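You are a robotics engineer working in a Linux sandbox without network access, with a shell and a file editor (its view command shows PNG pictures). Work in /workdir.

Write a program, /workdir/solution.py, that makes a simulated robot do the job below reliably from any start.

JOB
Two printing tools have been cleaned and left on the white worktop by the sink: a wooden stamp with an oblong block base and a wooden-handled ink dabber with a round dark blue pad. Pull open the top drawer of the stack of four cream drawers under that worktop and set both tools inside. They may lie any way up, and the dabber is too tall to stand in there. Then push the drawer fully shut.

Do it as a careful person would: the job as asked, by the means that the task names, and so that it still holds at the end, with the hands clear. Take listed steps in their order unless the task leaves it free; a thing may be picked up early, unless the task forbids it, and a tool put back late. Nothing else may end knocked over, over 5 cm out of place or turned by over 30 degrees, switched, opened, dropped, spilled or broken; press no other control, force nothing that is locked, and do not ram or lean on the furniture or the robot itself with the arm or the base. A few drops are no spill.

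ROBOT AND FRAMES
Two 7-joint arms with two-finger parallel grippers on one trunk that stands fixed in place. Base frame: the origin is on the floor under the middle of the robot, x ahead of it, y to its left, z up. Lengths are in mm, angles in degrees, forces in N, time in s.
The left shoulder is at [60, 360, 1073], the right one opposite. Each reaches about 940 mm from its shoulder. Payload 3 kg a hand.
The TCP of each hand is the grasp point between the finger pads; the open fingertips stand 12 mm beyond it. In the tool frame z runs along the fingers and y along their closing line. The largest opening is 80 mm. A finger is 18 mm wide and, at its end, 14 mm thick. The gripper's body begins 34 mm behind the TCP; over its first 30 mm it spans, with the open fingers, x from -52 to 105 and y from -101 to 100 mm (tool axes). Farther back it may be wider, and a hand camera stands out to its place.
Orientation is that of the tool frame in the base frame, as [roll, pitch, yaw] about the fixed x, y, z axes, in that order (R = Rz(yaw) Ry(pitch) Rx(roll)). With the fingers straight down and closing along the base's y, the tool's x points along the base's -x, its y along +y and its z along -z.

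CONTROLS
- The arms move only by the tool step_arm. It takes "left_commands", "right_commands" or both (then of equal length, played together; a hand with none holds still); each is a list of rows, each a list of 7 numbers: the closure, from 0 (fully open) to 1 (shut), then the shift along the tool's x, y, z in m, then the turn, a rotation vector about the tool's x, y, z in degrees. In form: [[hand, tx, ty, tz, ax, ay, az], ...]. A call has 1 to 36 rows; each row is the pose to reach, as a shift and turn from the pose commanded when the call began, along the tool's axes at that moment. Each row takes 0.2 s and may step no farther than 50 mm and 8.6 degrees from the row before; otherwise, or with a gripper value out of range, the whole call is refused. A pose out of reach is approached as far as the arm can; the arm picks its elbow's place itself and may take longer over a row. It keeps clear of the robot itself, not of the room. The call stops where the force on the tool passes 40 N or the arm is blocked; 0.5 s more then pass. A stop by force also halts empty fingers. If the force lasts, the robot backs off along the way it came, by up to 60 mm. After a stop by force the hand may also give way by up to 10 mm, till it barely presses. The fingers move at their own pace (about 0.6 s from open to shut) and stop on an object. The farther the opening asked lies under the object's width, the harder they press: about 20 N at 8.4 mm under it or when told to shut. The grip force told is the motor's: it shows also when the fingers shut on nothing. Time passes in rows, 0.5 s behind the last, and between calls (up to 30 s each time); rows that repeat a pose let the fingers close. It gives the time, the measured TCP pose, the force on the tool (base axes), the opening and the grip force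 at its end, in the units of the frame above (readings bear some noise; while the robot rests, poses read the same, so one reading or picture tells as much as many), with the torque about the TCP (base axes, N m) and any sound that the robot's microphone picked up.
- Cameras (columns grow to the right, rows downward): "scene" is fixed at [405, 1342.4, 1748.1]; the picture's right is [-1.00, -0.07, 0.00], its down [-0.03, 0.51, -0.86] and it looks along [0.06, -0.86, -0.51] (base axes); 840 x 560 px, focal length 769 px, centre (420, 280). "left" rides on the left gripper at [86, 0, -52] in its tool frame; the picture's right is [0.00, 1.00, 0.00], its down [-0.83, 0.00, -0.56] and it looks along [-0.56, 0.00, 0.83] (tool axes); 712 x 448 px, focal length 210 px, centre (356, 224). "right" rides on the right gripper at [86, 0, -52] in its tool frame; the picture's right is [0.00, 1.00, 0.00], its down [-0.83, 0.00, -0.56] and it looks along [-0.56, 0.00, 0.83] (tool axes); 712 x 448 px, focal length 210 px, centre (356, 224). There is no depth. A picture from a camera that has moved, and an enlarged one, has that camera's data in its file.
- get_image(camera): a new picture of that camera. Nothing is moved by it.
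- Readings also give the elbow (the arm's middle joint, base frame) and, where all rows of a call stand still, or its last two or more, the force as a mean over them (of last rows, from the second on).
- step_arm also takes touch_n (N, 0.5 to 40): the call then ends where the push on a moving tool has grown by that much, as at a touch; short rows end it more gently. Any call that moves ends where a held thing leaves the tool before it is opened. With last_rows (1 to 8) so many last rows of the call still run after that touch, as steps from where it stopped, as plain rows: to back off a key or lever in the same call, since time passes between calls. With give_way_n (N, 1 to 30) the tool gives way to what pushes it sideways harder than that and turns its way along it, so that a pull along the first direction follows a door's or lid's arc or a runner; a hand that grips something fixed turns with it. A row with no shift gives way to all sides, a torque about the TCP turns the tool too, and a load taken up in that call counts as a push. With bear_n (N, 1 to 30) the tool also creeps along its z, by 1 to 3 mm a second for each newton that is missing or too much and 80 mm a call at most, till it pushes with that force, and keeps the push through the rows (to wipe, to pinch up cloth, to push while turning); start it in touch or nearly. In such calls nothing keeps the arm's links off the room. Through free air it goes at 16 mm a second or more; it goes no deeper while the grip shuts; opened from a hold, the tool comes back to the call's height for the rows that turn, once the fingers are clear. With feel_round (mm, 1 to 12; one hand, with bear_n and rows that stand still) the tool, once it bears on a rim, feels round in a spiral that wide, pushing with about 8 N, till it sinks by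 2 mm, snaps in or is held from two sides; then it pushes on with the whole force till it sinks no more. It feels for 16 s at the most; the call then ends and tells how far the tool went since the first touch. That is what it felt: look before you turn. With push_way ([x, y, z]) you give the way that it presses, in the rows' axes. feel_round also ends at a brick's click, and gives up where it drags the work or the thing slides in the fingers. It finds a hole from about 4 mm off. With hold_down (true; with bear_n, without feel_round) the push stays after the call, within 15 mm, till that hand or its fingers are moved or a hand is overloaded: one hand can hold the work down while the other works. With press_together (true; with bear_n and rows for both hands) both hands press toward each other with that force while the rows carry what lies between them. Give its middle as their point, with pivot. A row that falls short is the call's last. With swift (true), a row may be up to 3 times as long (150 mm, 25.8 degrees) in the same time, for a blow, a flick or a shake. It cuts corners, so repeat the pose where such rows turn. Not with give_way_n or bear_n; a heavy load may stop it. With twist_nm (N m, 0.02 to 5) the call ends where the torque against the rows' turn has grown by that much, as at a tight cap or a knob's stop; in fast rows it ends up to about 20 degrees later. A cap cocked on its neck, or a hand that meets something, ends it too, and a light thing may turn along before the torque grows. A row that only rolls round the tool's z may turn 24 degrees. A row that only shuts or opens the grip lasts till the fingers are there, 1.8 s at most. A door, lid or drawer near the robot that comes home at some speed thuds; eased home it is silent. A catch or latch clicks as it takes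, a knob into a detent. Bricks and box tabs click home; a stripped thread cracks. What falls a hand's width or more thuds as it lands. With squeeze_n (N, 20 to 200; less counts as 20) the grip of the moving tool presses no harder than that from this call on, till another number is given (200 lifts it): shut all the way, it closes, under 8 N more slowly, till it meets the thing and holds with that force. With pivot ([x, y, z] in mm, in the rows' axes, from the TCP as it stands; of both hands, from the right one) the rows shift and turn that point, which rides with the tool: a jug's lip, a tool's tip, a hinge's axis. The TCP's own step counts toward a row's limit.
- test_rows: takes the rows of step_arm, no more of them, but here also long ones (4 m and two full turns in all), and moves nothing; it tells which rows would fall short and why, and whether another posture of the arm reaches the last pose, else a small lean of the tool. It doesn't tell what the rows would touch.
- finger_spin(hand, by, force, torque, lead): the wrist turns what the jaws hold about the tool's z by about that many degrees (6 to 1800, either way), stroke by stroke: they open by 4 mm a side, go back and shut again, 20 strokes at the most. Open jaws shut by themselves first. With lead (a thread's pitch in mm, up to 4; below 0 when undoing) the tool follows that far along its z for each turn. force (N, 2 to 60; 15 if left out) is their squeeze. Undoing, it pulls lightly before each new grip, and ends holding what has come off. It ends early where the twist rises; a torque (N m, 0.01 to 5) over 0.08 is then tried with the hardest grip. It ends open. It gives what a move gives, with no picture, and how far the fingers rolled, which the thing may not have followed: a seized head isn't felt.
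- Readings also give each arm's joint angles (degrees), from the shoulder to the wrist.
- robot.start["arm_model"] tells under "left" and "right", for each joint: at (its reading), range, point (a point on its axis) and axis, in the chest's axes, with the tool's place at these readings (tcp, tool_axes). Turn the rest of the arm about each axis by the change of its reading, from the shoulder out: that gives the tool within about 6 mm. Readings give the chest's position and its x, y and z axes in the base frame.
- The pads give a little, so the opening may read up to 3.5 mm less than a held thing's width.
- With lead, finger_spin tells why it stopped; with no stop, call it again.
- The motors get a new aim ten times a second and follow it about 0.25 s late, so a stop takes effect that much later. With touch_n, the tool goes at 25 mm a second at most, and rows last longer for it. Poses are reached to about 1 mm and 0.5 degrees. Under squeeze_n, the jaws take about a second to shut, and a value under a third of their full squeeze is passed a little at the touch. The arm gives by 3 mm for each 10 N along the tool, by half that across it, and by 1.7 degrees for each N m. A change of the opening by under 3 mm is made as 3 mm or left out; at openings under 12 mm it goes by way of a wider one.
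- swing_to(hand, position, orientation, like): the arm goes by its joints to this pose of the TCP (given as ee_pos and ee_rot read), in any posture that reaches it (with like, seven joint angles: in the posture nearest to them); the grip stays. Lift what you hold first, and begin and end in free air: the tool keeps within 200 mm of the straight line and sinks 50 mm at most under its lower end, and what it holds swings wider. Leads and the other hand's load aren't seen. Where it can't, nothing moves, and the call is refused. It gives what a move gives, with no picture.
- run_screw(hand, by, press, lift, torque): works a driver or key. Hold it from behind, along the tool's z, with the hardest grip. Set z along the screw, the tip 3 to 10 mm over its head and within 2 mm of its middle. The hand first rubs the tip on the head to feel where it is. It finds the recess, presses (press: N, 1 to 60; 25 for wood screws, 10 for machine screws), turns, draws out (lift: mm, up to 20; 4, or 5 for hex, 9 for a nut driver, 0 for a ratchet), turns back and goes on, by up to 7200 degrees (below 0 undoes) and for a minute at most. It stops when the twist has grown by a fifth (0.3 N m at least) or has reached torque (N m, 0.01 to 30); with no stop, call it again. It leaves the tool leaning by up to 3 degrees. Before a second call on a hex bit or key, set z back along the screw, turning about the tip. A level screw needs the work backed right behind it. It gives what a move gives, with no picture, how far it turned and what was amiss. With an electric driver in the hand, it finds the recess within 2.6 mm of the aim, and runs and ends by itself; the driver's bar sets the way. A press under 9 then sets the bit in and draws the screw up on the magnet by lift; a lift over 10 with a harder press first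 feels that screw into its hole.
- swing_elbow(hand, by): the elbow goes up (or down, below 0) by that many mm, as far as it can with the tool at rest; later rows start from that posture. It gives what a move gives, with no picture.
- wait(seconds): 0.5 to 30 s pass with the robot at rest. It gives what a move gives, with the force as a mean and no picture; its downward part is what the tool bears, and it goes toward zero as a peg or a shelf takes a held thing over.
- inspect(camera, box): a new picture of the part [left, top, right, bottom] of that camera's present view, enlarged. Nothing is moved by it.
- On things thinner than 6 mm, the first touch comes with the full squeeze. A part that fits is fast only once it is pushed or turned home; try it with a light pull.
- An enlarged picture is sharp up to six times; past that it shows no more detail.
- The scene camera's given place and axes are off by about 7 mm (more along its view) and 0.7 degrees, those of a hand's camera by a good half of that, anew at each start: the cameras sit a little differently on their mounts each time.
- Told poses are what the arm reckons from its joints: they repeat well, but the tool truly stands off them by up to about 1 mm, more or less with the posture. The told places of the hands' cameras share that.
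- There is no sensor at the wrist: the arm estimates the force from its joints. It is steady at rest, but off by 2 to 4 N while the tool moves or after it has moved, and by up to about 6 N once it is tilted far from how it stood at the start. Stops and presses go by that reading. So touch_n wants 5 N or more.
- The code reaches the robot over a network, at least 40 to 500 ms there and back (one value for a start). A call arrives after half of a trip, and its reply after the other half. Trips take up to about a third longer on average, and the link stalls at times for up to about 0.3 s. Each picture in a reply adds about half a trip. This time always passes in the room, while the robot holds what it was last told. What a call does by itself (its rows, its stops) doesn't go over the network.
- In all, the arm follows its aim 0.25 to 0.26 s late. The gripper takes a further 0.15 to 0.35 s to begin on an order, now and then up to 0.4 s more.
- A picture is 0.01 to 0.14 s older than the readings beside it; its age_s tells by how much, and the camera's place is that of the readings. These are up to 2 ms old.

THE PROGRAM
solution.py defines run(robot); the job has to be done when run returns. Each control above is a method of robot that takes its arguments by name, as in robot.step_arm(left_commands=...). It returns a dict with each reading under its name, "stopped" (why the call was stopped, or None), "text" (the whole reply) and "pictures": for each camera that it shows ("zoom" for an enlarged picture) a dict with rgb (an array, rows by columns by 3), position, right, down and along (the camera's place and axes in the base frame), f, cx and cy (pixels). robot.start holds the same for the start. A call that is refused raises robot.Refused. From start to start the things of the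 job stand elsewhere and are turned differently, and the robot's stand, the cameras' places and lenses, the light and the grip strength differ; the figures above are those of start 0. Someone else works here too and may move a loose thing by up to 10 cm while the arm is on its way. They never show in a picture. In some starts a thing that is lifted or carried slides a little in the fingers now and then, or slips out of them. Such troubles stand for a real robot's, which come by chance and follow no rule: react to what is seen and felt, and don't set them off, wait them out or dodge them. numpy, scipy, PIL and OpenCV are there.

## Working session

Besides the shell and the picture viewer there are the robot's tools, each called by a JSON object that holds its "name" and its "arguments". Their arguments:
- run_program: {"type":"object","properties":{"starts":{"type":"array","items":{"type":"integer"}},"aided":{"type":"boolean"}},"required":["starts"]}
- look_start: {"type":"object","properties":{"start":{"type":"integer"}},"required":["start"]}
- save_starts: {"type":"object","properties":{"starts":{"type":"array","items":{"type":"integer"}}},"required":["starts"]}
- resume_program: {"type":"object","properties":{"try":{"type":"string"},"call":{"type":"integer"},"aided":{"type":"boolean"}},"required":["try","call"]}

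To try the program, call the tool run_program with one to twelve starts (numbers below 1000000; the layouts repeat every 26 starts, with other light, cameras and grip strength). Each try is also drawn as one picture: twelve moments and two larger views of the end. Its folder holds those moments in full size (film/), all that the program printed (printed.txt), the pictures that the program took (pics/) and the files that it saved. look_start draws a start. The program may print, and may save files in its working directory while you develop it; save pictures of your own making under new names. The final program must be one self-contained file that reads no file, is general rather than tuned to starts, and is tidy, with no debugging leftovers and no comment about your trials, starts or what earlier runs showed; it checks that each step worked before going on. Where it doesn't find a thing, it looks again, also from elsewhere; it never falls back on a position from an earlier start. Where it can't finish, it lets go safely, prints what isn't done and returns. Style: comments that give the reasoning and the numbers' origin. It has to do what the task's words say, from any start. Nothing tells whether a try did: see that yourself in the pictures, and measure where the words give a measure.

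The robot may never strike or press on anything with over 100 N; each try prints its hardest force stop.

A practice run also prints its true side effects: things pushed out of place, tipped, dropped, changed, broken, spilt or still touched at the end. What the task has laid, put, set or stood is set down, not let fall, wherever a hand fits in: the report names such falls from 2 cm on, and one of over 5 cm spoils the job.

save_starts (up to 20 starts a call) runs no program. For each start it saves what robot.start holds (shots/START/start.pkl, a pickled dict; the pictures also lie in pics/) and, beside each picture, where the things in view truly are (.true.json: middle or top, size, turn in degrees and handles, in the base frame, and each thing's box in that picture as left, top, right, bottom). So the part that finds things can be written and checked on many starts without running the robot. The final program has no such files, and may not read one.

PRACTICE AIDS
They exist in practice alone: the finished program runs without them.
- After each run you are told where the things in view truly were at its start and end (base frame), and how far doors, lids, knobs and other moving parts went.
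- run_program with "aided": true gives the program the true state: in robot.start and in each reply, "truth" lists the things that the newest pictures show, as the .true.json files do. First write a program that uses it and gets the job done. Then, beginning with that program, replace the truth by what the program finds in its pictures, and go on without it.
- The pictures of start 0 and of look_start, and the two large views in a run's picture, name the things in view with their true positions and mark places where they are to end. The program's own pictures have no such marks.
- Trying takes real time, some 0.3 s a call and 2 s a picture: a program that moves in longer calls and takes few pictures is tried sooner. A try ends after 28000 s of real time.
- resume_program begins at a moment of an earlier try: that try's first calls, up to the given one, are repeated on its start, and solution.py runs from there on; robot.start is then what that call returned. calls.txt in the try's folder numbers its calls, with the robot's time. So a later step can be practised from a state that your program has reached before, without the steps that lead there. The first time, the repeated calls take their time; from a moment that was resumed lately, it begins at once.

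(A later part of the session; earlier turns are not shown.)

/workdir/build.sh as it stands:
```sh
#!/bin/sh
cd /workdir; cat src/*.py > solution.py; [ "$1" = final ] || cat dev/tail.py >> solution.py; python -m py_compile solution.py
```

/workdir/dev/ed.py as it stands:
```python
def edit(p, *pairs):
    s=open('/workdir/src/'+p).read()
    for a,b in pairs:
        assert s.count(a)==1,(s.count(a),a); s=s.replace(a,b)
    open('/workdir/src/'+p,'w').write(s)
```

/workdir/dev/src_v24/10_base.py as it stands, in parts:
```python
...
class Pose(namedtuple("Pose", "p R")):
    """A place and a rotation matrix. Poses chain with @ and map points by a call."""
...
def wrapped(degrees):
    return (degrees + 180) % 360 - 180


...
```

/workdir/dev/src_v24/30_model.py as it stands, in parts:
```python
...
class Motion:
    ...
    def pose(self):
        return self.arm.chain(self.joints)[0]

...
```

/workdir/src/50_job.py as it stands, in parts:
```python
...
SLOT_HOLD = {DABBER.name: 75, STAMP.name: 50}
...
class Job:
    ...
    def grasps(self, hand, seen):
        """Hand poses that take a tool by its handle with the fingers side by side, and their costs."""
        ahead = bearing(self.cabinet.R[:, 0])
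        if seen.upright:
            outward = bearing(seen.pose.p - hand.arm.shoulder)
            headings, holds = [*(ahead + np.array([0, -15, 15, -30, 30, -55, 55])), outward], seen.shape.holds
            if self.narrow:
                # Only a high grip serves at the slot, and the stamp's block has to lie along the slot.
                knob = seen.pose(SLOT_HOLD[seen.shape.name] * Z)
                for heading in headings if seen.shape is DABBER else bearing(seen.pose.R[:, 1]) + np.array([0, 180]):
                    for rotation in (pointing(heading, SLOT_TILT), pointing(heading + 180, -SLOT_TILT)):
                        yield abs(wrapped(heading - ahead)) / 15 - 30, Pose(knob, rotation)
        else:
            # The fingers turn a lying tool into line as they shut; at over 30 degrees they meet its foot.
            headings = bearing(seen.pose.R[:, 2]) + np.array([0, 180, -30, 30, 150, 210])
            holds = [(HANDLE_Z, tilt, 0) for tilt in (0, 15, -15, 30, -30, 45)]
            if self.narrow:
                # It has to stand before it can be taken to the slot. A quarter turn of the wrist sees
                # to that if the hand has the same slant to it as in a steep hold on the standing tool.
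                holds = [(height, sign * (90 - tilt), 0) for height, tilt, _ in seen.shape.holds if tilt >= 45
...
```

View /workdir/runs/056_start1110/film.png

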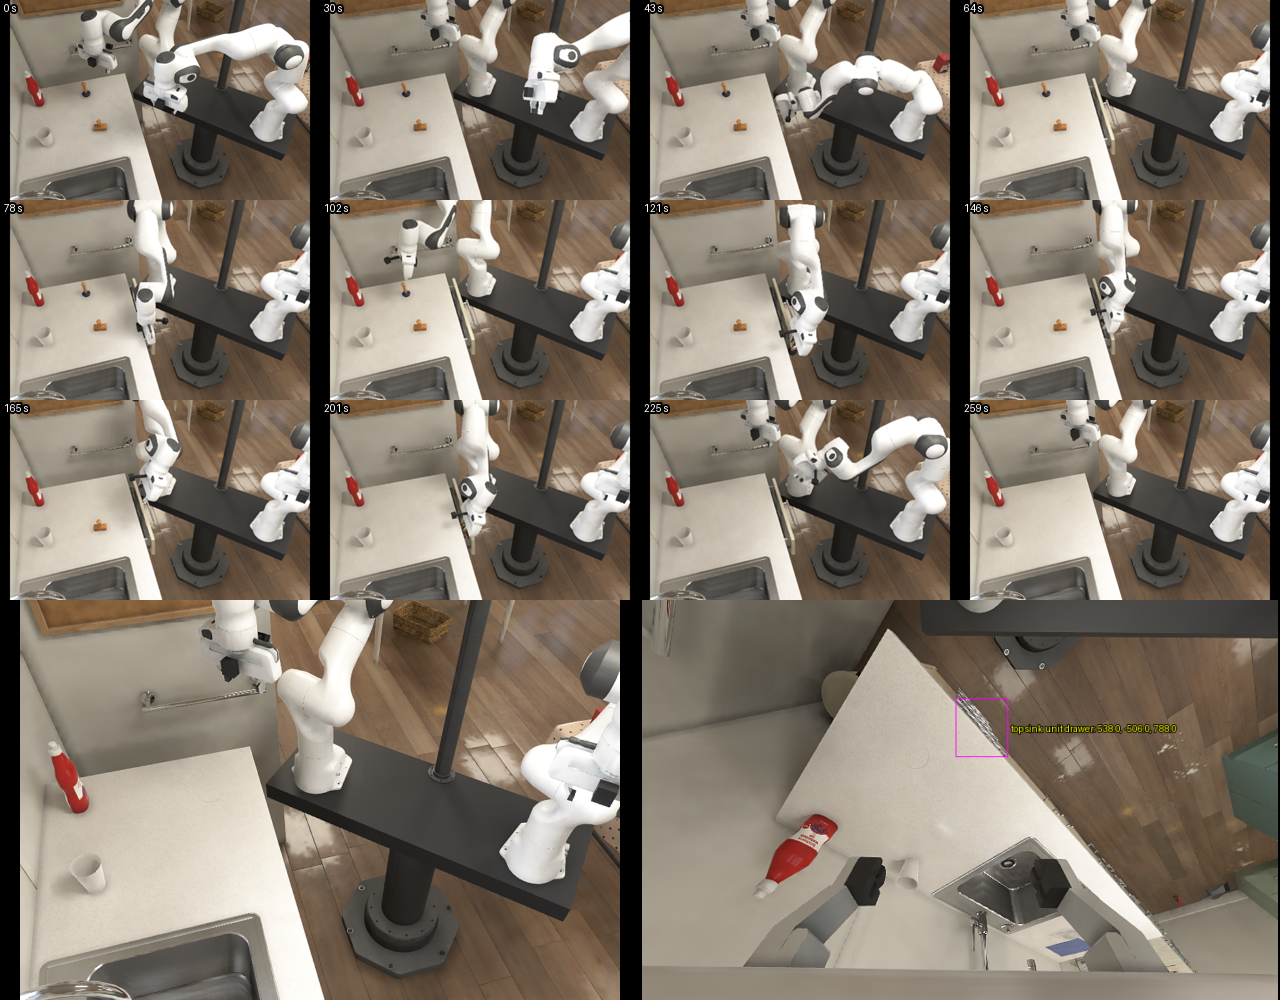

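```bash
cd /workdir && python - <<'E'
import sys; sys.path.insert(0,'dev')
from ed import edit
edit('50_job.py',
("""                knob = seen.pose(SLOT_HOLD[seen.shape.name] * Z)
""","""                neck = seen.pose(SLOT_HOLD[seen.shape.name] * Z)
"""),
("""yield abs(wrapped(heading - ahead)) / 15 - 30, Pose(knob, rotation)""","""yield abs(wrapped(heading - ahead)) / 15 - 30, Pose(neck, rotation)"""))
E
./build.sh final; export OMP_NUM_THREADS=1 OPENBLAS_NUM_THREADS=1; sed -n 1,30p dev/mc2.py | cut -c1-200; ls shots | tr '\n' ' '
```

```text
# offline: homes -> open -> stow (kinematic fake) -> shut, on saved starts
import os,sys,time,glob,io,contextlib; sys.path.insert(0,'dev')
src=open('dev/mc.py').read().split("R=float(")[0]
exec(src)
def slide(self,plan):
    grip,hand,end=plan.grip,plan.grip.hand,plan.opening
    hand.swing(plan.gate); hand.move(self.way_to_bar(grip))
    tr=self.free_travel(); e=min(end,tr+12) if end else 0
    hand.move(self.way_of_slide(grip,e)); self.opening=float(e); self.shut_at=0; self.drawer_shut=e==0
    hand.back_out(self.way_to_bar(grip)); W.log.append(f'[{hand.side[0]} {e} m{plan.merit-end/4:.0f}]')
Job.slide=slide
Job.measure_slot=lambda s: None
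for s in map(int,sys.argv[1:]):
    try: j=W.j=setup(s)
    except Exception as e: print(s,'no truth',repr(e)); continue
    W.true=dict(j.tools); W.held=None; W.log=[]; W.shift=None; t=time.time(); out=io.StringIO()
    with contextlib.redirect_stdout(out):
        try:
            assert all([j.new_home(h) for h in j.hands]); W.log.append(' '.join(str(h.aim.p[:2]) for h in j.hands))
            j.open_drawer()
            if j.opening<90: raise Trouble('blocked')
            j.stow_tools(); j.leave()
        except Trouble as e: print('GIVEUP',e)
    msgs=[l for l in out.getvalue().split('\n') if l]
    print(s,f'L{s%26}','OK' if not j.undone() else 'FAIL',[6-len(v) for v in j.unused_homes.values()],*W.log,*msgs[:3],f'{time.time()-t:.0f}s',flush=True)
0 1 10 11 12 13 14 15 156 16 17 18 19 2 20 2002 2003 2004 2005 2006 2007 2008 2009 2010 2011 2012 2013 2014 2015 2016 2018 2019 2020 2021 2023 2024 2025 2026 2027 2028 2029 2030 2031 2032 2033 2034 2035 2036 2037 2038 2039 2040 2041 2042 2044 2045 2046 2047 2049 2050 2051 2052 2053 2054 2055 2056 2057 2058 2059 2060 2061 2062 2063 2064 2065 21 22 23 24 25 26 27 28 29 3 30 31 32 33 34 35 36 37 38 39 4 5 6 7 8 9 
```

```bash
cd /workdir && sed -n 1,138p src/20_vision.py; sed -n 185,291p src/20_vision.py
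```

```text
# ----------------------------------------------------------------------------------- seeing

# A hand camera's nominal place, and the tip edge and outer edge of each black pad on the side
# that faces it, with the fingers open (tool frame; means over many pictures).
CAMERA_MOUNT = np.array([86.5, 0.0, -51.7])
PAD_EDGES = [((9, 39 * s, 9.5), (9, 49.5 * s, 9.5), (0, 0, 1)) for s in (-1, 1)] + \
            [((9, 49.5 * s, 9.5), (9, 49.5 * s, -5.5), (0, s, 0)) for s in (-1, 1)]


def edge_samples(edges, pitch):
    """Points along edges (from, to, normal toward the bright side), and their normals."""
    points, normals = [], []
    for a, b, normal in edges:
        a, b = np.array(a, float), np.array(b, float)
        count = int(np.linalg.norm(b - a) / pitch)
        points += [a + (b - a) * (k + 0.5) / count for k in range(count)]
        normals += [normal] * count
    return np.array(points), np.array(normals, float)


def ramp(value, low, high):
    return np.clip((value - low) / (high - low), 0, 1)


class View:
    """A picture with its camera. Pixels are array indices; `seen` is 0 where the hand hides the room."""

    def __init__(self, picture, position=None):
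        self.rgb = np.asarray(picture["rgb"], np.float32)
        axes = np.column_stack([picture["right"], picture["down"], picture["along"]])
        self.camera = Pose(np.array(picture["position"] if position is None else position, float), axes)
        self.f, self.centre = picture["f"], np.array([picture["cx"], picture["cy"]]) - 0.5
        self.seen = np.ones(self.rgb.shape[:2], np.float32)
        # Logarithms turn light and colour cast into offsets. In blue, white stands out best
        # from the cream fronts and the brown floor.
        self.log = np.log(cv2.GaussianBlur(self.rgb, (0, 0), 0.7) + 10)
        self.blue = np.ascontiguousarray(self.log[..., 2])
        # Worktop and walls are the coolest quarter of any picture; cream is 0.16 warmer.
        warm = self.log[..., 0] - self.blue
        self.white = 1 - ramp(warm - np.percentile(warm, 25), 0.06, 0.13)

    def project(self, points):
        local = (points - self.camera.p) @ self.camera.R
        return self.centre + self.f * local[..., :2] / np.maximum(local[..., 2:], 1e-3)

    def depth(self, points):
        return (points - self.camera.p) @ self.camera.R[:, 2]

    def on_level(self, pixels, z):
        """Where the pixels' rays meet a level plane (far away where they don't)."""
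        flat = (pixels - self.centre) / self.f
        rays = np.concatenate([flat, np.ones_like(flat[..., :1])], -1) @ self.camera.R.T
        return self.camera.p + rays * (z - self.camera.p[2]) / np.minimum(rays[..., 2:], -1e-3)

    def sample(self, image, points):
        pixels = self.project(points)
        return map_coordinates(image, [pixels[..., 1], pixels[..., 0]], order=1)

    def contrast(self, points, across):
        """How much brighter it is at points + across than at points - across: -1 to 1, 0 if unseen."""
        ends = np.stack([points + across, points - across])
        bright, dark = self.sample(self.blue, ends)
        return np.tanh(2 * (bright - dark)) * (self.sample(self.seen, ends).min(0) > 0.99)

    def hide(self, points):
        """Blank out the hull of those points, if they all lie before the camera."""
        if self.depth(points).min() > 20:
            cv2.fillConvexPoly(self.seen, cv2.convexHull(self.project(points).astype(np.int32)), 0)

    def hide_hand(self, tool, gap):
        """Blank out the gripper's body and fingers, each with some mm to spare."""
        parts = [grid((-25, 25), (-105, 105), (-55, -31))]
        for s in (-1, 1):
            pad = grid((-11, 11), s * (gap / 2 + np.array([-3, 17])), (-8, 13))
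            root = grid((-13, 13), s * (gap / 2 + np.array([6, 32])), (-34,))
            parts += [pad, np.vstack([root, grid((-11, 11), s * (gap / 2 + np.array([4, 18])), (-6,))])]
        for part in parts:
            self.hide(tool(part))


def find_mount(picture, tool):
    """Where the hand's camera really sits (tool frame), by the open pads in its picture; None if unclear.

    The mount is off by about 3 mm each way, a third of a pad's width. Matching the pads takes
    that error out right where it matters, at the fingertips."""
    view = View(picture, tool(CAMERA_MOUNT))
    points, normals = edge_samples(PAD_EDGES, 1.5)
    offset = np.zeros(3)
    for step, count, reach in ((1.5, 8, 1.3), (0.5, 4, 0.8), (0.15, 4, 0.6)):
        tries = offset + step * grid(*[np.arange(-count, count + 1)] * 3)
        scores = view.contrast(tool(points - tries[:, None]), reach * normals @ tool.R.T).mean(1)
        offset = tries[scores.argmax()]
    return CAMERA_MOUNT + offset if scores.max() > 0.5 else None


def outline_scores(views, edges, places, yaw, reach):
    """Summed contrast along level edges of the cabinet, for each place (x, y) of its origin."""
    points, normals = edge_samples(edges, 20)
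    outer = (points[:, 0] == TOP_FRONT) | (points[:, 1] == TOP_END)
    rotation = turn(Z, yaw)
    points, normals = points @ rotation.T + np.insert(places, 2, 0, axis=-1)[..., None, :], normals @ rotation.T
    total = 0
    for view in views:
        # Seen from outside, the slab's shaded side shows too, so both of its edges count.
        facing = outer & (((points - view.camera.p) * normals).sum(-1) > 0)
        lower = points - facing[..., None] * (TOP_Z - TOP_UNDER_Z) * Z
        step = (view.contrast(points, reach * normals) + view.contrast(lower, reach * normals)) / 2
        # The cabinet's foot is a long edge as well, but it has no white beside it.
        total = total + (step * view.sample(view.white, points + 2 * reach * normals)).sum(-1)
    return total


FRONT_EDGE = [((TOP_FRONT, TOP_END, TOP_Z), (TOP_FRONT, BASIN_Y[1], TOP_Z), X)]
END_EDGE = [((TOP_FRONT, TOP_END, TOP_Z), (TOP_BACK, TOP_END, TOP_Z), Y)]
BASIN_EDGES = [((BASIN_X[0], BASIN_Y[0] + 40, TOP_Z), (BASIN_X[0], BASIN_Y[1] - 40, TOP_Z), -X)] + \
              [((BASIN_X[0] + 40, y, TOP_Z), (BASIN_X[1] - 40, y, TOP_Z), n) for y, n in zip(BASIN_Y, (-Y, Y))]
OUTLINE = FRONT_EDGE + END_EDGE + BASIN_EDGES


def find_cabinet(views):
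    """The cabinet's frame from the worktop's front edge, its end and the basin; None if unclear."""
    # Long edges ahead of the robot are candidates for the front; the rest of the outline
    # settles which one it is and where along it the drawers are.
    endless = [((TOP_FRONT, -900, TOP_Z), (TOP_FRONT, 900, TOP_Z), X)]
    distances, yaws = np.arange(200, 900, 6.0), np.arange(-90, 90, 1.0)
    lines = np.array([outline_scores(views, endless, np.outer(distances, turn(Z, yaw)[:2, 0]), yaw, 6) for yaw in yaws])
    found = []
    for _ in range(6):
        i, j = np.unravel_index(lines.argmax(), lines.shape)
        lines[max(i - 4, 0):i + 5, max(j - 3, 0):j + 4] = -np.inf
        places = flat_pose(0, 0, yaws[i])(grid([distances[j]], np.arange(-800, 800, 5), [0]))[:, :2]
        best = [*places[outline_scores(views, OUTLINE, places, yaws[i], 8).argmax()], yaws[i]]
        for reach in (6, 3):
            best, score = climb(lambda c: outline_scores(views, OUTLINE, c[:2], c[2], reach), best, (3, 3, 0.4), 3)
        found.append((score, tuple(best)))
    best = np.array(max(found)[1])
    front, rest = (outline_scores(views, e, best[:2], best[2], 6) for e in (FRONT_EDGE, END_EDGE + BASIN_EDGES))
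    # A clear edge scores nearly 1 for each 20 mm, so this asks for some 30 cm of each kind.
def colour_maps(view, white_points):
    """How wooden and how dark blue each pixel is (0 to 1), against the white at those points."""
    seen = white_points[view.sample(view.seen, white_points) > 0.99]
    white = [np.median(view.sample(view.log[..., c], seen) if len(seen) > 20 else view.log[..., c]) for c in range(3)]
    red, green, blue = np.moveaxis(view.log - np.float32(white), -1, 0)
    warm = red - blue
    # In these logarithms the wood has red 0.9 over blue, with green about half way between;
    # the red bottle's green is as low as its blue. The pad is dark with blue 0.4 over red, or
    # less where it is close to black.
    wood = ramp(warm, 0.3, 0.6) * ramp((green - blue) / np.maximum(warm, 0.1), 0.15, 0.3)
    return wood * view.seen, ramp(-warm - green / 10, 0.15, 0.3) * ramp(-green, 0.5, 0.9) * view.seen


class Patch:
    """The colour maps of a view round one place, at about a pixel per mm, to lay silhouettes on."""
    SIZE = 260

    def __init__(self, view, maps, place):
        self.view, self.middle = view, view.project(place)
        # The wide lens stretches things toward the picture's rim.
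        distance = np.linalg.norm(place - view.camera.p)
        self.zoom = distance / view.f * (view.depth(place) / distance) ** 1.5
        warp = np.column_stack([np.eye(2) * self.zoom, self.SIZE / 2 - self.middle * self.zoom])
        self.seen, self.wood, self.blue = (cv2.warpAffine(m, warp, (self.SIZE, self.SIZE)) for m in (view.seen, *maps))
        self.gain = {WOOD: 2 * self.wood - self.seen, BLUE: 2 * self.blue - self.seen}

    def draw(self, shape, pose):
        labels = np.zeros((self.SIZE, self.SIZE), np.uint8)
        parts = [(pose(points), colour) for points, colour in shape.parts]
        for points, colour in sorted(parts, key=lambda part: -np.linalg.norm(part[0].mean(0) - self.view.camera.p)):
            pixels = np.clip((self.view.project(points) - self.middle) * self.zoom + self.SIZE / 2, -1e4, 1e4)
            cv2.fillConvexPoly(labels, cv2.convexHull((pixels * 16).astype(np.int32)), colour, shift=4)
        return labels

    def score(self, shape, pose):
        labels = self.draw(shape, pose)
        return sum(float(gain[labels == colour].sum()) for colour, gain in self.gain.items())

    def match(self, shape, pose):
        """Pixels that agree, as a share of those that either the silhouette or the colours close round it claim."""
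        labels = self.draw(shape, pose)
        rim = (cv2.dilate(labels, np.ones((17, 17))) > 0) & (labels == 0)
        agree = self.wood[labels == WOOD].sum() + self.blue[labels == BLUE].sum()
        # The added area keeps a tool that is mostly hidden from matching on a few pixels.
        return agree / (self.seen[labels > 0].sum() + (self.wood + self.blue)[rim].sum() + 100)


# A level on which a tool may be: its height, and its x and y ranges in the cabinet's frame.
Surface = namedtuple("Surface", "z x y")
WORKTOP = Surface(TOP_Z, (TOP_FRONT, TOP_BACK), (TOP_END, BASIN_Y[0]))
Sighting = namedtuple("Sighting", "shape pose upright level match")


def covers(surface, points, spare=0):
    return ((points[..., 0] > surface.x[0] - spare) & (points[..., 0] < surface.x[1] + spare)
            & (points[..., 1] > surface.y[0] - spare) & (points[..., 1] < surface.y[1] + spare))


def blobs(view, maps, cabinet, surface):
    """For each patch of a tool's colours and size, the places over the surface where its middle may be."""
    wood, blue = maps
    mask = cv2.morphologyEx((wood + blue > 0.5).astype(np.uint8), cv2.MORPH_CLOSE, np.ones((5, 5)))
    count, labels, stats, middles = cv2.connectedComponentsWithStats(mask)
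    for k in range(1, count):
        # That may be half way up a tool, on its foot or on its knob.
        places = [view.on_level(middles[k], surface.z + height) for height in (30, 10, 55)]
        area = stats[k, cv2.CC_STAT_AREA] * (view.depth(places[0]) / view.f) ** 2
        # A tool shows 1000 to 3000 square mm; parts of it may be hidden, or both may overlap.
        if 300 < area < 20000 and covers(surface, cabinet.inverse()(places[0]), 60) and wood[labels == k].mean() > 0.2:
            yield places


def fit(shape, rest, patch, places, level):
    """The pose in which a tool, resting that way near those places, best explains the patch."""
    def posed(c):
        return resting(shape, turn(Z, c[2]) @ rest, c[0], c[1], level)

    def score(c):
        return patch.score(shape, posed(c))

    # A standing stamp looks the same after half a turn, a standing dabber after any.
    if rest[2, 2] > 0.99:
        yaws = range(0, 180, 45) if shape is STAMP else [0]
    else:
        yaws, places = range(0, 360, 30), places[:1]
    rough = [climb(score, (*place[:2], yaw), (16, 16, 0), 1) for yaw in yaws for place in places]
    fine = [climb(score, c, (6, 6, 15 * (len(yaws) > 1)), 4) for c, _ in sorted(rough, key=lambda r: -r[1])[:2]]
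    return posed(max(fine, key=lambda r: r[1])[0])


def find_tool(shape, view, cabinet, surface, before=None):
    """The best fit of a tool's silhouette, in any way that it can rest, to the colours on a surface; None if poor."""
    maps = colour_maps(view, cabinet(grid(np.linspace(*surface.x, 16), np.linspace(*surface.y, 16), [surface.z])))
    starts = [[before.pose(corners(shape)[:, 2].max() / 2 * Z)]] if before else []
    for places in blobs(view, maps, cabinet, surface):
        if all(np.linalg.norm(places[0] - known[0]) > 25 for known in starts):
            starts.append(places)
    best = None
    for places in (places for places in starts if view.depth(places[0]) > 50):
        patch = Patch(view, maps, places[0])
        for rest in shape.rests:
            pose = fit(shape, rest, patch, places, surface.z)
            match = patch.match(shape, pose)
            if covers(surface, cabinet.inverse()(pose(30 * Z)), 10) and (best is None or match > best.match):
                best = Sighting(shape, pose, rest[2, 2] > 0.99, surface.z, match)
    # Blur and shading cost even a true fit up to 0.3.
    return best if best and best.match > 0.5 else None
```

```bash
cd /workdir && cat src/30_model.py
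```

```text
# ------------------------------------------------------------------- the arms and the room

def stuffed(x, y, z, radius):
    """Balls (x, y, z, radius) that fill a box given by its ranges."""
    axes = [np.linspace(min(r) + radius, max(r) - radius, int(np.ceil(np.ptp(r) / radius / 2))) for r in (x, y, z)]
    return np.insert(grid(*axes), 3, radius, axis=1)


def moved(pose, balls):
    return np.column_stack([pose(balls[:, :3]), balls[:, 3]])


# The hand in its tool frame, measured with the other hand's camera: body, plug, camera,
# camera stalk, flange and the last link. The left finger is given as when shut.
HAND = np.vstack([stuffed((-21, 21), (-102, 102), (-64, -34), 9), stuffed((-31, 31), (-102, 102), (-108, -64), 14),
                  stuffed((-56, -30), (-17, 17), (-86, -47), 9),
                  [(x, y, z, 7) for x, z in ((85, -60), (95, -55), (104, -67), (92, -75)) for y in (-10, 10)],
                  np.linspace((40, 0, -93, 10), (80, 0, -76, 10), 3),
                  np.insert(lathe((-120, 35))[::2], 3, 13, axis=1), np.linspace((0, 0, -160, 50), (0, 0, -255, 52), 4)])
FINGER = np.vstack([stuffed((-9, 9), (0, 14), (-8, 12), 5), stuffed((-12, 12), (5, 29), (-34, -8), 8)])


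class Arm:
    """One arm's kinematics, from the model that the robot tells."""

    def __init__(self, start, side):
        model = start["arm_model"][side]
        chest = Pose(np.array(start["chest position"]), np.array(start["chest axes"]).T)
        self.at, (self.low, self.high) = np.array(model["at"]), np.array(model["range"]).T
        self.points = chest(model["point"])
        self.shoulder, self.sign = self.points[1], 1 if side == "left" else -1
        self.axes = np.array([chest.R @ unit(axis) for axis in model["axis"]])
        self.crosses = np.array([np.cross(np.eye(3), axis) for axis in self.axes])
        tool_axes = Rotation.from_matrix(np.array(model["tool_axes"]).T).as_matrix()
        self.tool = chest @ Pose(np.array(model["tcp"]), tool_axes)

    def chain(self, joints):
        """The tool's pose, and a point on each joint's axis with that axis."""
        angles = np.radians(joints - self.at)[:, None, None]
        turns = np.eye(3) + np.sin(angles) * self.crosses + (1 - np.cos(angles)) * self.crosses @ self.crosses
        shift, rotation, points, axes = np.zeros(3), np.eye(3), [], []
        for point, axis, own in zip(self.points, self.axes, turns):
            points.append(rotation @ point + shift)
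            axes.append(rotation @ axis)
            rotation = rotation @ own
            shift = points[-1] - rotation @ point
        return Pose(shift, rotation) @ self.tool, np.array(points), np.array(axes)

    def solve(self, pose, joints):
        """Joint angles for a pose, by damped least squares from the given ones; None if out of reach."""
        for _ in range(30):
            tool, points, axes = self.chain(joints)
            # 300 mm weigh as much as a radian.
            error = np.r_[(pose.p - tool.p) / 300, Rotation.from_matrix(pose.R @ tool.R.T).as_rotvec()]
            if np.abs(error).max() < 0.004:
                return joints
            jacobian = np.vstack([np.cross(axes, tool.p - points).T / 300, axes.T])
            step = np.degrees(jacobian.T @ np.linalg.solve(jacobian @ jacobian.T + 0.003 * np.eye(6), error))
            joints = np.clip(joints + step * min(1, 20 / np.abs(step).max()), self.low + 3, self.high - 3)
        return None

    def slack(self, joints):
        """Degrees to the nearest joint's end. The elbow's last ones, before the arm is straight, count half."""
        return min(*(joints - self.low), *(self.high - joints), (joints[3] - 22) / 2)

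    def balls(self, joints, gap):
        """Balls that fill the arm from the upper arm on, and the hand too if its gap is given."""
        tool, points, axes = self.chain(joints)
        shoulder, upper, elbow, wrist = points[1:5]
        links = [(shoulder + (upper - shoulder) * k, 75) for k in (0.6, 1)]
        # The forearm runs along the fifth axis, which passes the elbow at 82 mm.
        forearm = axes[4] * ((elbow - wrist) @ axes[4])
        links += [(wrist + forearm * k, radius) for k, radius in ((0.25, 85), (0.45, 80), (0.65, 70), (0.85, 70))]
        links += [(elbow + 45 * s * axes[3], 70) for s in (-1, 1)]
        # Toward the wrist it runs off to one side along the sixth axis; the arms are mirror images in this.
        links += [(wrist + forearm * k - self.sign * aside * axes[5], radius)
                  for k, aside, radius in ((0, -10, 55), (0, 40, 55), (0, 85, 50), (0.15, 80, 45), (0.3, 60, 50))]
        links = np.array([(*point, radius) for point, radius in links])
        if gap is None:
            return links
        finger = FINGER + (0, gap / 2, 0, 0)
        return np.vstack([links, moved(tool, np.vstack([HAND, finger, finger * (1, -1, 1, 1)]))])


def box_clearance(balls, boxes):
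    """The least distance from the balls to boxes that are given by their x, y and z ranges."""
    outside = np.maximum(np.maximum(boxes[:, :, 0] - balls[:, None, :3], balls[:, None, :3] - boxes[:, :, 1]), 0)
    return (np.sqrt((outside ** 2).sum(-1)).min(1) - balls[:, 3]).min()


# The robot's own platform, arm bases and mast (base frame).
TRUNK = np.array([((-180, 170), (-495, 495), (0, 740)), ((-60, 150), (275, 445), (740, 1040)),
                  ((-60, 150), (-445, -275), (740, 1040)), ((-200, -120), (-40, 40), (740, 2000))], float)
# Cabinet frame: the worktop, the cabinet, its lower bars, the fronts under the sink and their bars,
# the back wall, the side wall with its board, the rail on it, the strip where bottle and tap stand.
FURNITURE = np.array([((TOP_FRONT, TOP_BACK), (TOP_END, 2000), (TOP_UNDER_Z, TOP_Z)),
                      ((PANEL_X[1], TOP_BACK), (TOP_END, 2000), (0, TOP_UNDER_Z)),
                      ((-6, PANEL_X[1]), (TOP_END, 2000), (0, PANEL_Z[0] - 60)),
                      (PANEL_X, (PANEL_Y, 2000), (0, TOP_UNDER_Z)),
                      ((-6, PANEL_X[1]), (PANEL_Y + 30, 2000), (0, PANEL_Z[0])),
                      ((TOP_BACK, 2000), (-2000, 2000), (0, 3000)), ((-150, 2000), (-2000, -545), (0, 3000)),
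                      ((-120, 320), (-560, -480), (900, 1000)),
                      ((468, TOP_BACK), (TOP_END, 2000), (TOP_Z, 1150))], float)


def drawer_boxes(opening):
    """The drawer's front and the box's floor, front wall and side walls, pulled out that far."""
    outer, length = BOX_Y + BOX_WALL, (PANEL_X[1], 560)
    boxes = np.array([(PANEL_X, (-PANEL_Y, PANEL_Y), PANEL_Z), (length, (-outer, outer), (PANEL_Z[0], FLOOR_Z)),
                      ((PANEL_X[1], BOX_FRONT), (-outer, outer), (FLOOR_Z, RIM_Z)),
                      (length, (-outer, -BOX_Y), (FLOOR_Z, RIM_Z)), (length, (BOX_Y, outer), (FLOOR_Z, RIM_Z))], float)
    boxes[:, 0] -= opening
    return boxes


class Room:
    """What a moving arm has to keep off: the trunk, the furniture, and balls for all else."""

    def __init__(self, cabinet, opening, things):
        self.inward, self.things = cabinet.inverse(), things
        self.boxes = np.vstack([FURNITURE, drawer_boxes(opening)])

    def clearance(self, balls):
        loose = cdist(balls[:, :3], self.things[:, :3]) - balls[:, 3:] - self.things[:, 3]
        return min(box_clearance(balls, TRUNK), box_clearance(moved(self.inward, balls), self.boxes), loose.min())


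class Motion:
    """A motion tried on the model, with its least clearance and its least slack in a joint."""

    def __init__(self, arm, joints):
        # More than 15 mm or 20 degrees to spare makes a motion no better.
        self.arm, self.joints, self.clearance, self.slack = arm, joints, 15, 20

    def __bool__(self):
        return bool(self.clearance > 0 and self.slack > 4)

    @property
    def merit(self):
        return self.clearance + self.slack / 2

    @property
    def pose(self):
        return self.arm.chain(self.joints)[0]

    def visit(self, joints, room, gap, margin=0):
        if joints is None:
            self.slack = 0
        else:
            self.joints, self.slack = joints, min(self.slack, self.arm.slack(joints))
            self.clearance = min(self.clearance, room.clearance(self.arm.balls(joints, gap)) - margin)

    def line(self, way, room, gap, load=None):
        """This motion, then straight lines through the poses. The load is balls in the tool frame."""
        more = copy.copy(self)
        # Half a turn might be made the other way round than it was tried.
        if any(angle(a, b) > 170 for a, b in zip([self.pose, *way], way)):
            more.slack = 0
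        for pose in between(self.pose, way, 25, 10) if more else ():
            more.visit(self.arm.solve(pose, more.joints), room, gap)
            if load is not None:
                more.clearance = min(more.clearance, room.clearance(moved(pose, load)))
            if not more:
                break
        return more

    def swing(self, joints, room, gap):
        """This motion, then all joints at once. A swing is fast, so it gets 20 mm more room once under way."""
        more = copy.copy(self)
        for count, step in enumerate(np.linspace(self.joints, joints, 16)[1:], 1):
            if more:
                more.visit(step, room, gap, min(5 * count, 20))
        return more
```

```bash
cd /workdir && export OMP_NUM_THREADS=1 OPENBLAS_NUM_THREADS=1; (timeout 560 python dev/mc2.py $(seq 2002 2027) > dev/o1.txt 2>&1 &) ; timeout 560 python dev/mc2.py $(seq 2028 2053) > dev/o2.txt 2>&1; sleep 5; cut -c1-60 dev/o1.txt dev/o2.txt | awk '{print $1,$2,$3}' | tr '\n' ';'; echo; grep -h "L18\|FAIL" dev/o1.txt dev/o2.txt | cut -c1-260; awk 'length>120' solution.py | wc -l; python -m pyflakes solution.py 2>&1 | head
```

```text
2002 L0 OK;2003 L1 OK;2004 L2 OK;2005 L3 OK;2006 L4 OK;2007 L5 OK;2008 L6 OK;2009 L7 OK;2010 L8 OK;2011 L9 OK;2012 L10 OK;2013 L11 OK;2014 L12 OK;2015 L13 OK;2016 L14 OK;2017 no truth;2018 L16 OK;2019 L17 OK;2020 L18 OK;2021 L19 OK;2022 no truth;2023 L21 OK;2024 L22 OK;2025 L23 OK;2026 L24 OK;2027 L25 OK;2028 L0 OK;2029 L1 OK;2030 L2 OK;2031 L3 OK;2032 L4 OK;2033 L5 OK;2034 L6 OK;2035 L7 OK;2036 L8 OK;2037 L9 OK;2038 L10 OK;2039 L11 OK;2040 L12 OK;2041 L13 OK;2042 L14 OK;2043 no truth;2044 L16 OK;2045 L17 OK;2046 L18 OK;2047 L19 OK;2048 no truth;2049 L21 OK;2050 L22 OK;2051 L23 OK;2052 L24 OK;2053 L25 OK;
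2020 L18 OK [1, 1] [330. 400.] [ 330. -400.] [l 102 m18] [l 0 m18] 10s
2046 L18 OK [1, 1] [330. 400.] [ 330. -400.] [l 102 m18] [l 0 m18] 10s
0
python3.13: No module named pyflakes
```

```bash
cd /workdir && ./build.sh final && cp solution.py dev/solution_v25.py && rm -rf dev/src_v25 && cp -r src dev/src_v25 && md5sum solution.py && wc -l solution.py && grep -n "open(\|pickle\|truth\|import " solution.py; tail -3 solution.py
```

```text
405dbfd7dcccb175cb0366cefc6187e8  solution.py
1391 solution.py
12:import copy
13:import itertools
14:from collections import namedtuple
16:import cv2
17:import numpy as np
18:from scipy.ndimage import map_coordinates
19:from scipy.spatial.distance import cdist
20:from scipy.spatial.transform import Rotation
            print(f"Giving up: {trouble}.")
    undone = job.undone()
    print(f"Not done: {'; '.join(undone)}." if undone else "Done: both tools are in the drawer and it is shut.")
```

{"name": "run_program", "arguments": {"starts": [177,178,179,180,181,182,183,184,185,186,187,188]}}

```text
start 177: the program ran to its end; ended at 236 s after 79 calls; force stops 0; side effects: none; picture: runs/057_start177/film.png
truly, at the start (base frame, mm): top sink unit drawer middle [838.0, -27.0, 788.0], slid to 0.0 (shut 0.0, open 455.0); thank you stamp middle [796.0, 33.0, 945.0], turned 86.0 degrees; ink dabber middle [705.0, -31.0, 957.0], turned -58.0 degrees
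truly, at the end (base frame, mm): top sink unit drawer middle [838.0, -27.0, 788.0], slid to 0.0 (shut 0.0, open 455.0); thank you stamp middle [838.0, 60.0, 802.0], turned 87.0 degrees; ink dabber middle [751.0, -110.0, 786.0], turned -94.0 degrees
truly, parts that move: top sink unit drawer slides from 0 (shut) to 455 (open) mm: 0 at the start, 0 to 296.7 on the way, 0 at the end; second sink unit drawer slides from 0 (shut) to 455 (open) mm: 0 at the start, 0 to 0 on the way, 0 at the end; third sink unit drawer slides from 0 (shut) to 455 (open) mm: 0 at the start, 0 to 0 on the way, 0 at the end
Done: both tools are in the drawer and it is shut.

start 178: the program ran to its end; ended at 213 s after 78 calls; force stops 0; side effects: none; picture: runs/057_start178/film.png
truly, at the start (base frame, mm): top sink unit drawer middle [788.0, -77.0, 788.0], slid to 0.0 (shut 0.0, open 455.0); thank you stamp middle [600.0, -110.0, 945.0], turned -154.0 degrees; ink dabber middle [620.0, -298.0, 957.0], turned -147.0 degrees
truly, at the end (base frame, mm): top sink unit drawer middle [788.0, -77.0, 788.0], slid to -0.0 (shut 0.0, open 455.0); thank you stamp middle [773.0, 7.0, 802.0], turned -154.0 degrees; ink dabber middle [702.0, -164.0, 786.0], turned -86.0 degrees
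truly, parts that move: top sink unit drawer slides from 0 (shut) to 455 (open) mm: 0 at the start, 0 to 296.8 on the way, -0 at the end; second sink unit drawer slides from 0 (shut) to 455 (open) mm: 0 at the start, 0 to 0 on the way, 0 at the end; third sink unit drawer slides from 0 (shut) to 455 (open) mm: 0 at the start, 0 to 0 on the way, 0 at the end
Done: both tools are in the drawer and it is shut.

start 179: the program ran to its end; ended at 233 s after 80 calls; force stops 0; side effects: none; picture: runs/057_start179/film.png
truly, at the start (base frame, mm): top sink unit drawer middle [839.0, -127.0, 788.0], slid to 0.0 (shut 0.0, open 455.0); thank you stamp middle [799.0, 147.0, 945.0], turned 145.0 degrees; ink dabber middle [765.0, -163.0, 957.0], turned 42.0 degrees
truly, at the end (base frame, mm): top sink unit drawer middle [838.0, -127.0, 788.0], slid to 0.1 (shut 0.0, open 455.0); thank you stamp middle [821.0, -213.0, 802.0], turned 115.0 degrees; ink dabber middle [752.0, -45.0, 786.0], turned 98.0 degrees
truly, parts that move: top sink unit drawer slides from 0 (shut) to 455 (open) mm: 0 at the start, 0 to 296.4 on the way, 0.1 at the end; second sink unit drawer slides from 0 (shut) to 455 (open) mm: 0 at the start, 0 to 0 on the way, 0 at the end; third sink unit drawer slides from 0 (shut) to 455 (open) mm: 0 at the start, 0 to 0 on the way, 0 at the end; tap spout turns from 0 (shut) to 60 (open) degrees: 0 at the start, 0 to 0 on the way, 0 at the end; tap lever turns from 0 (shut) to 40 (open) degrees: -0 at the start, -0 to -0 on the way, -0 at the end
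Done: both tools are in the drawer and it is shut.

start 180: the program ran to its end; ended at 236 s after 78 calls; force stops 0; side effects: none; picture: runs/057_start180/film.png
truly, at the start (base frame, mm): top sink unit drawer middle [738.0, 23.0, 788.0], slid to 0.0 (shut 0.0, open 455.0); thank you stamp middle [734.0, 90.0, 945.0], turned -152.0 degrees; ink dabber middle [709.0, -112.0, 957.0], turned 68.0 degrees; washing-up liquid middle [1000.0, -130.0, 1022.0], turned -90.0 degrees
truly, at the end (base frame, mm): top sink unit drawer middle [738.0, 23.0, 788.0], slid to -0.0 (shut 0.0, open 455.0); thank you stamp middle [721.0, -65.0, 802.0], turned -151.0 degrees; ink dabber middle [652.0, 104.0, 786.0], turned 94.0 degrees
truly, parts that move: top sink unit drawer slides from 0 (shut) to 455 (open) mm: 0 at the start, 0 to 293.8 on the way, -0 at the end; second sink unit drawer slides from 0 (shut) to 455 (open) mm: 0 at the start, 0 to 0 on the way, 0 at the end; third sink unit drawer slides from 0 (shut) to 455 (open) mm: 0 at the start, 0 to 0 on the way, 0 at the end
Done: both tools are in the drawer and it is shut.

start 181: the program ran to its end; ended at 249 s after 80 calls; force stops 0; side effects: none; picture: runs/057_start181/film.png
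truly, at the start (base frame, mm): top sink unit drawer middle [753.0, 362.0, 788.0], slid to 0.0 (shut 0.0, open 455.0); thank you stamp middle [548.0, 289.0, 945.0], turned -64.0 degrees; ink dabber middle [804.0, 95.0, 957.0], turned -144.0 degrees
truly, at the end (base frame, mm): top sink unit drawer middle [753.0, 362.0, 788.0], slid to 0.0 (shut 0.0, open 455.0); thank you stamp middle [807.0, 289.0, 802.0], turned -93.0 degrees; ink dabber middle [624.0, 343.0, 786.0], turned 91.0 degrees
truly, parts that move: top sink unit drawer slides from 0 (shut) to 455 (open) mm: 0 at the start, 0 to 295.9 on the way, 0 at the end; second sink unit drawer slides from 0 (shut) to 455 (open) mm: 0 at the start, 0 to 0 on the way, 0 at the end; third sink unit drawer slides from 0 (shut) to 455 (open) mm: 0 at the start, 0 to 0 on the way, 0 at the end
Done: both tools are in the drawer and it is shut.

start 182: the program ran to its end; ended at 252 s after 79 calls; force stops 0; side effects: none; picture: runs/057_start182/film.png
truly, at the start (base frame, mm): top sink unit drawer middle [788.0, 123.0, 788.0], slid to 0.0 (shut 0.0, open 455.0); thank you stamp middle [745.0, 106.0, 945.0], turned 147.0 degrees; ink dabber middle [872.0, -42.0, 957.0], turned 164.0 degrees
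truly, at the end (base frame, mm): top sink unit drawer middle [788.0, 123.0, 788.0], slid to 0.0 (shut 0.0, open 455.0); thank you stamp middle [786.0, 33.0, 802.0], turned 147.0 degrees; ink dabber middle [683.0, 202.0, 786.0], turned 50.0 degrees
truly, parts that move: top sink unit drawer slides from 0 (shut) to 455 (open) mm: 0 at the start, 0 to 294.5 on the way, 0 at the end; second sink unit drawer slides from 0 (shut) to 455 (open) mm: 0 at the start, 0 to 0 on the way, 0 at the end; third sink unit drawer slides from 0 (shut) to 455 (open) mm: 0 at the start, 0 to 0 on the way, 0 at the end
Done: both tools are in the drawer and it is shut.

start 183: the program ran to its end; ended at 244 s after 78 calls; force stops 0; side effects: none; picture: runs/057_start183/film.png
truly, at the start (base frame, mm): top sink unit drawer middle [838.0, 73.0, 788.0], slid to 0.0 (shut 0.0, open 455.0); thank you stamp middle [844.0, 80.0, 945.0], turned 42.0 degrees; ink dabber middle [681.0, -89.0, 957.0], turned -79.0 degrees
truly, at the end (base frame, mm): top sink unit drawer middle [838.0, 73.0, 788.0], slid to 0.0 (shut 0.0, open 455.0); thank you stamp middle [792.0, -14.0, 802.0], turned -18.0 degrees; ink dabber middle [752.0, 157.0, 786.0], turned -91.0 degrees
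truly, parts that move: top sink unit drawer slides from 0 (shut) to 455 (open) mm: 0 at the start, 0 to 296.4 on the way, 0 at the end; second sink unit drawer slides from 0 (shut) to 455 (open) mm: 0 at the start, 0 to 0 on the way, 0 at the end; third sink unit drawer slides from 0 (shut) to 455 (open) mm: 0 at the start, 0 to 0 on the way, 0 at the end
Done: both tools are in the drawer and it is shut.

start 184: the program ran to its end; ended at 224 s after 77 calls; force stops 0; side effects: none; picture: runs/057_start184/film.png
truly, at the start (base frame, mm): top sink unit drawer middle [788.0, -77.0, 788.0], slid to 0.0 (shut 0.0, open 455.0); thank you stamp middle [684.0, -84.0, 945.0], turned 62.0 degrees; ink dabber middle [773.0, -297.0, 957.0], turned 156.0 degrees
truly, at the end (base frame, mm): top sink unit drawer middle [788.0, -77.0, 788.0], slid to 0.0 (shut 0.0, open 455.0); thank you stamp middle [786.0, 5.0, 802.0], turned 62.0 degrees; ink dabber middle [700.0, -164.0, 786.0], turned 74.0 degrees
truly, parts that move: top sink unit drawer slides from 0 (shut) to 455 (open) mm: 0 at the start, 0 to 295 on the way, 0 at the end; second sink unit drawer slides from 0 (shut) to 455 (open) mm: 0 at the start, 0 to 0 on the way, 0 at the end; third sink unit drawer slides from 0 (shut) to 455 (open) mm: 0 at the start, 0 to 0 on the way, 0 at the end
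Done: both tools are in the drawer and it is shut.

start 185: the program ran to its end; ended at 207 s after 78 calls; force stops 0; side effects: none; picture: runs/057_start185/film.png
truly, at the start (base frame, mm): top sink unit drawer middle [788.0, -77.0, 788.0], slid to 0.0 (shut 0.0, open 455.0); thank you stamp middle [704.0, -17.0, 945.0], turned -53.0 degrees; ink dabber middle [597.0, -164.0, 957.0], turned 40.0 degrees
truly, at the end (base frame, mm): top sink unit drawer middle [788.0, -77.0, 788.0], slid to 0.0 (shut 0.0, open 455.0); thank you stamp middle [788.0, 9.0, 802.0], turned -53.0 degrees; ink dabber middle [698.0, -174.0, 786.0], turned 94.0 degrees
truly, parts that move: top sink unit drawer slides from 0 (shut) to 455 (open) mm: 0 at the start, 0 to 295.8 on the way, 0 at the end; second sink unit drawer slides from 0 (shut) to 455 (open) mm: 0 at the start, 0 to 0 on the way, 0 at the end; third sink unit drawer slides from 0 (shut) to 455 (open) mm: 0 at the start, 0 to 0 on the way, 0 at the end
Done: both tools are in the drawer and it is shut.

start 186: the program ran to its end; ended at 213 s after 76 calls; force stops 0; side effects: none; picture: runs/057_start186/film.png
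truly, at the start (base frame, mm): top sink unit drawer middle [738.0, 73.0, 788.0], slid to 0.0 (shut 0.0, open 455.0); thank you stamp middle [531.0, 129.0, 945.0], turned 54.0 degrees; ink dabber middle [528.0, -138.0, 957.0], turned -156.0 degrees; washing-up liquid middle [1000.0, -80.0, 1022.0], turned -90.0 degrees
truly, at the end (base frame, mm): top sink unit drawer middle [738.0, 73.0, 788.0], slid to -0.0 (shut 0.0, open 455.0); thank you stamp middle [723.0, -13.0, 802.0], turned 24.0 degrees; ink dabber middle [630.0, 161.0, 786.0], turned -76.0 degrees
truly, parts that move: top sink unit drawer slides from 0 (shut) to 455 (open) mm: 0 at the start, 0 to 296.3 on the way, -0 at the end; second sink unit drawer slides from 0 (shut) to 455 (open) mm: 0 at the start, 0 to 0 on the way, 0 at the end; third sink unit drawer slides from 0 (shut) to 455 (open) mm: 0 at the start, 0 to 0 on the way, 0 at the end
Done: both tools are in the drawer and it is shut.

start 187: the program ran to its end; ended at 233 s after 83 calls; force stops 0; side effects: none; picture: runs/057_start187/film.png
truly, at the start (base frame, mm): top sink unit drawer middle [738.0, -77.0, 788.0], slid to 0.0 (shut 0.0, open 455.0); thank you stamp middle [529.0, 116.0, 945.0], turned 27.0 degrees; ink dabber middle [672.0, -129.0, 957.0], turned 97.0 degrees; plastic cup middle [960.0, -86.0, 952.0], turned 90.0 degrees
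truly, at the end (base frame, mm): top sink unit drawer middle [738.0, -77.0, 788.0], slid to 0.0 (shut 0.0, open 455.0); thank you stamp middle [710.0, -162.0, 802.0], turned 27.0 degrees; ink dabber middle [653.0, 7.0, 786.0], turned 89.0 degrees
truly, parts that move: top sink unit drawer slides from 0 (shut) to 455 (open) mm: 0 at the start, 0 to 296.6 on the way, 0 at the end; second sink unit drawer slides from 0 (shut) to 455 (open) mm: 0 at the start, 0 to 0 on the way, 0 at the end; third sink unit drawer slides from 0 (shut) to 455 (open) mm: 0 at the start, 0 to 0 on the way, 0 at the end
Done: both tools are in the drawer and it is shut.

start 188: the program ran to its end; ended at 219 s after 80 calls; force stops 0; side effects: none; picture: runs/057_start188/film.png
truly, at the start (base frame, mm): top sink unit drawer middle [738.0, 23.0, 788.0], slid to 0.0 (shut 0.0, open 455.0); thank you stamp middle [736.0, -80.0, 945.0], turned 69.0 degrees; ink dabber middle [622.0, -207.0, 957.0], turned 31.0 degrees; plastic cup middle [960.0, 55.0, 952.0], turned 90.0 degrees; washing-up liquid middle [1000.0, -130.0, 1022.0], turned -90.0 degrees
truly, at the end (base frame, mm): top sink unit drawer middle [738.0, 23.0, 788.0], slid to 0.0 (shut 0.0, open 455.0); thank you stamp middle [739.0, -63.0, 802.0], turned 69.0 degrees; ink dabber middle [652.0, 108.0, 786.0], turned 98.0 degrees
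truly, parts that move: top sink unit drawer slides from 0 (shut) to 455 (open) mm: 0 at the start, 0 to 295.4 on the way, 0 at the end; second sink unit drawer slides from 0 (shut) to 455 (open) mm: 0 at the start, 0 to 0 on the way, 0 at the end; third sink unit drawer slides from 0 (shut) to 455 (open) mm: 0 at the start, 0 to 0 on the way, 0 at the end
Done: both tools are in the drawer and it is shut.
```

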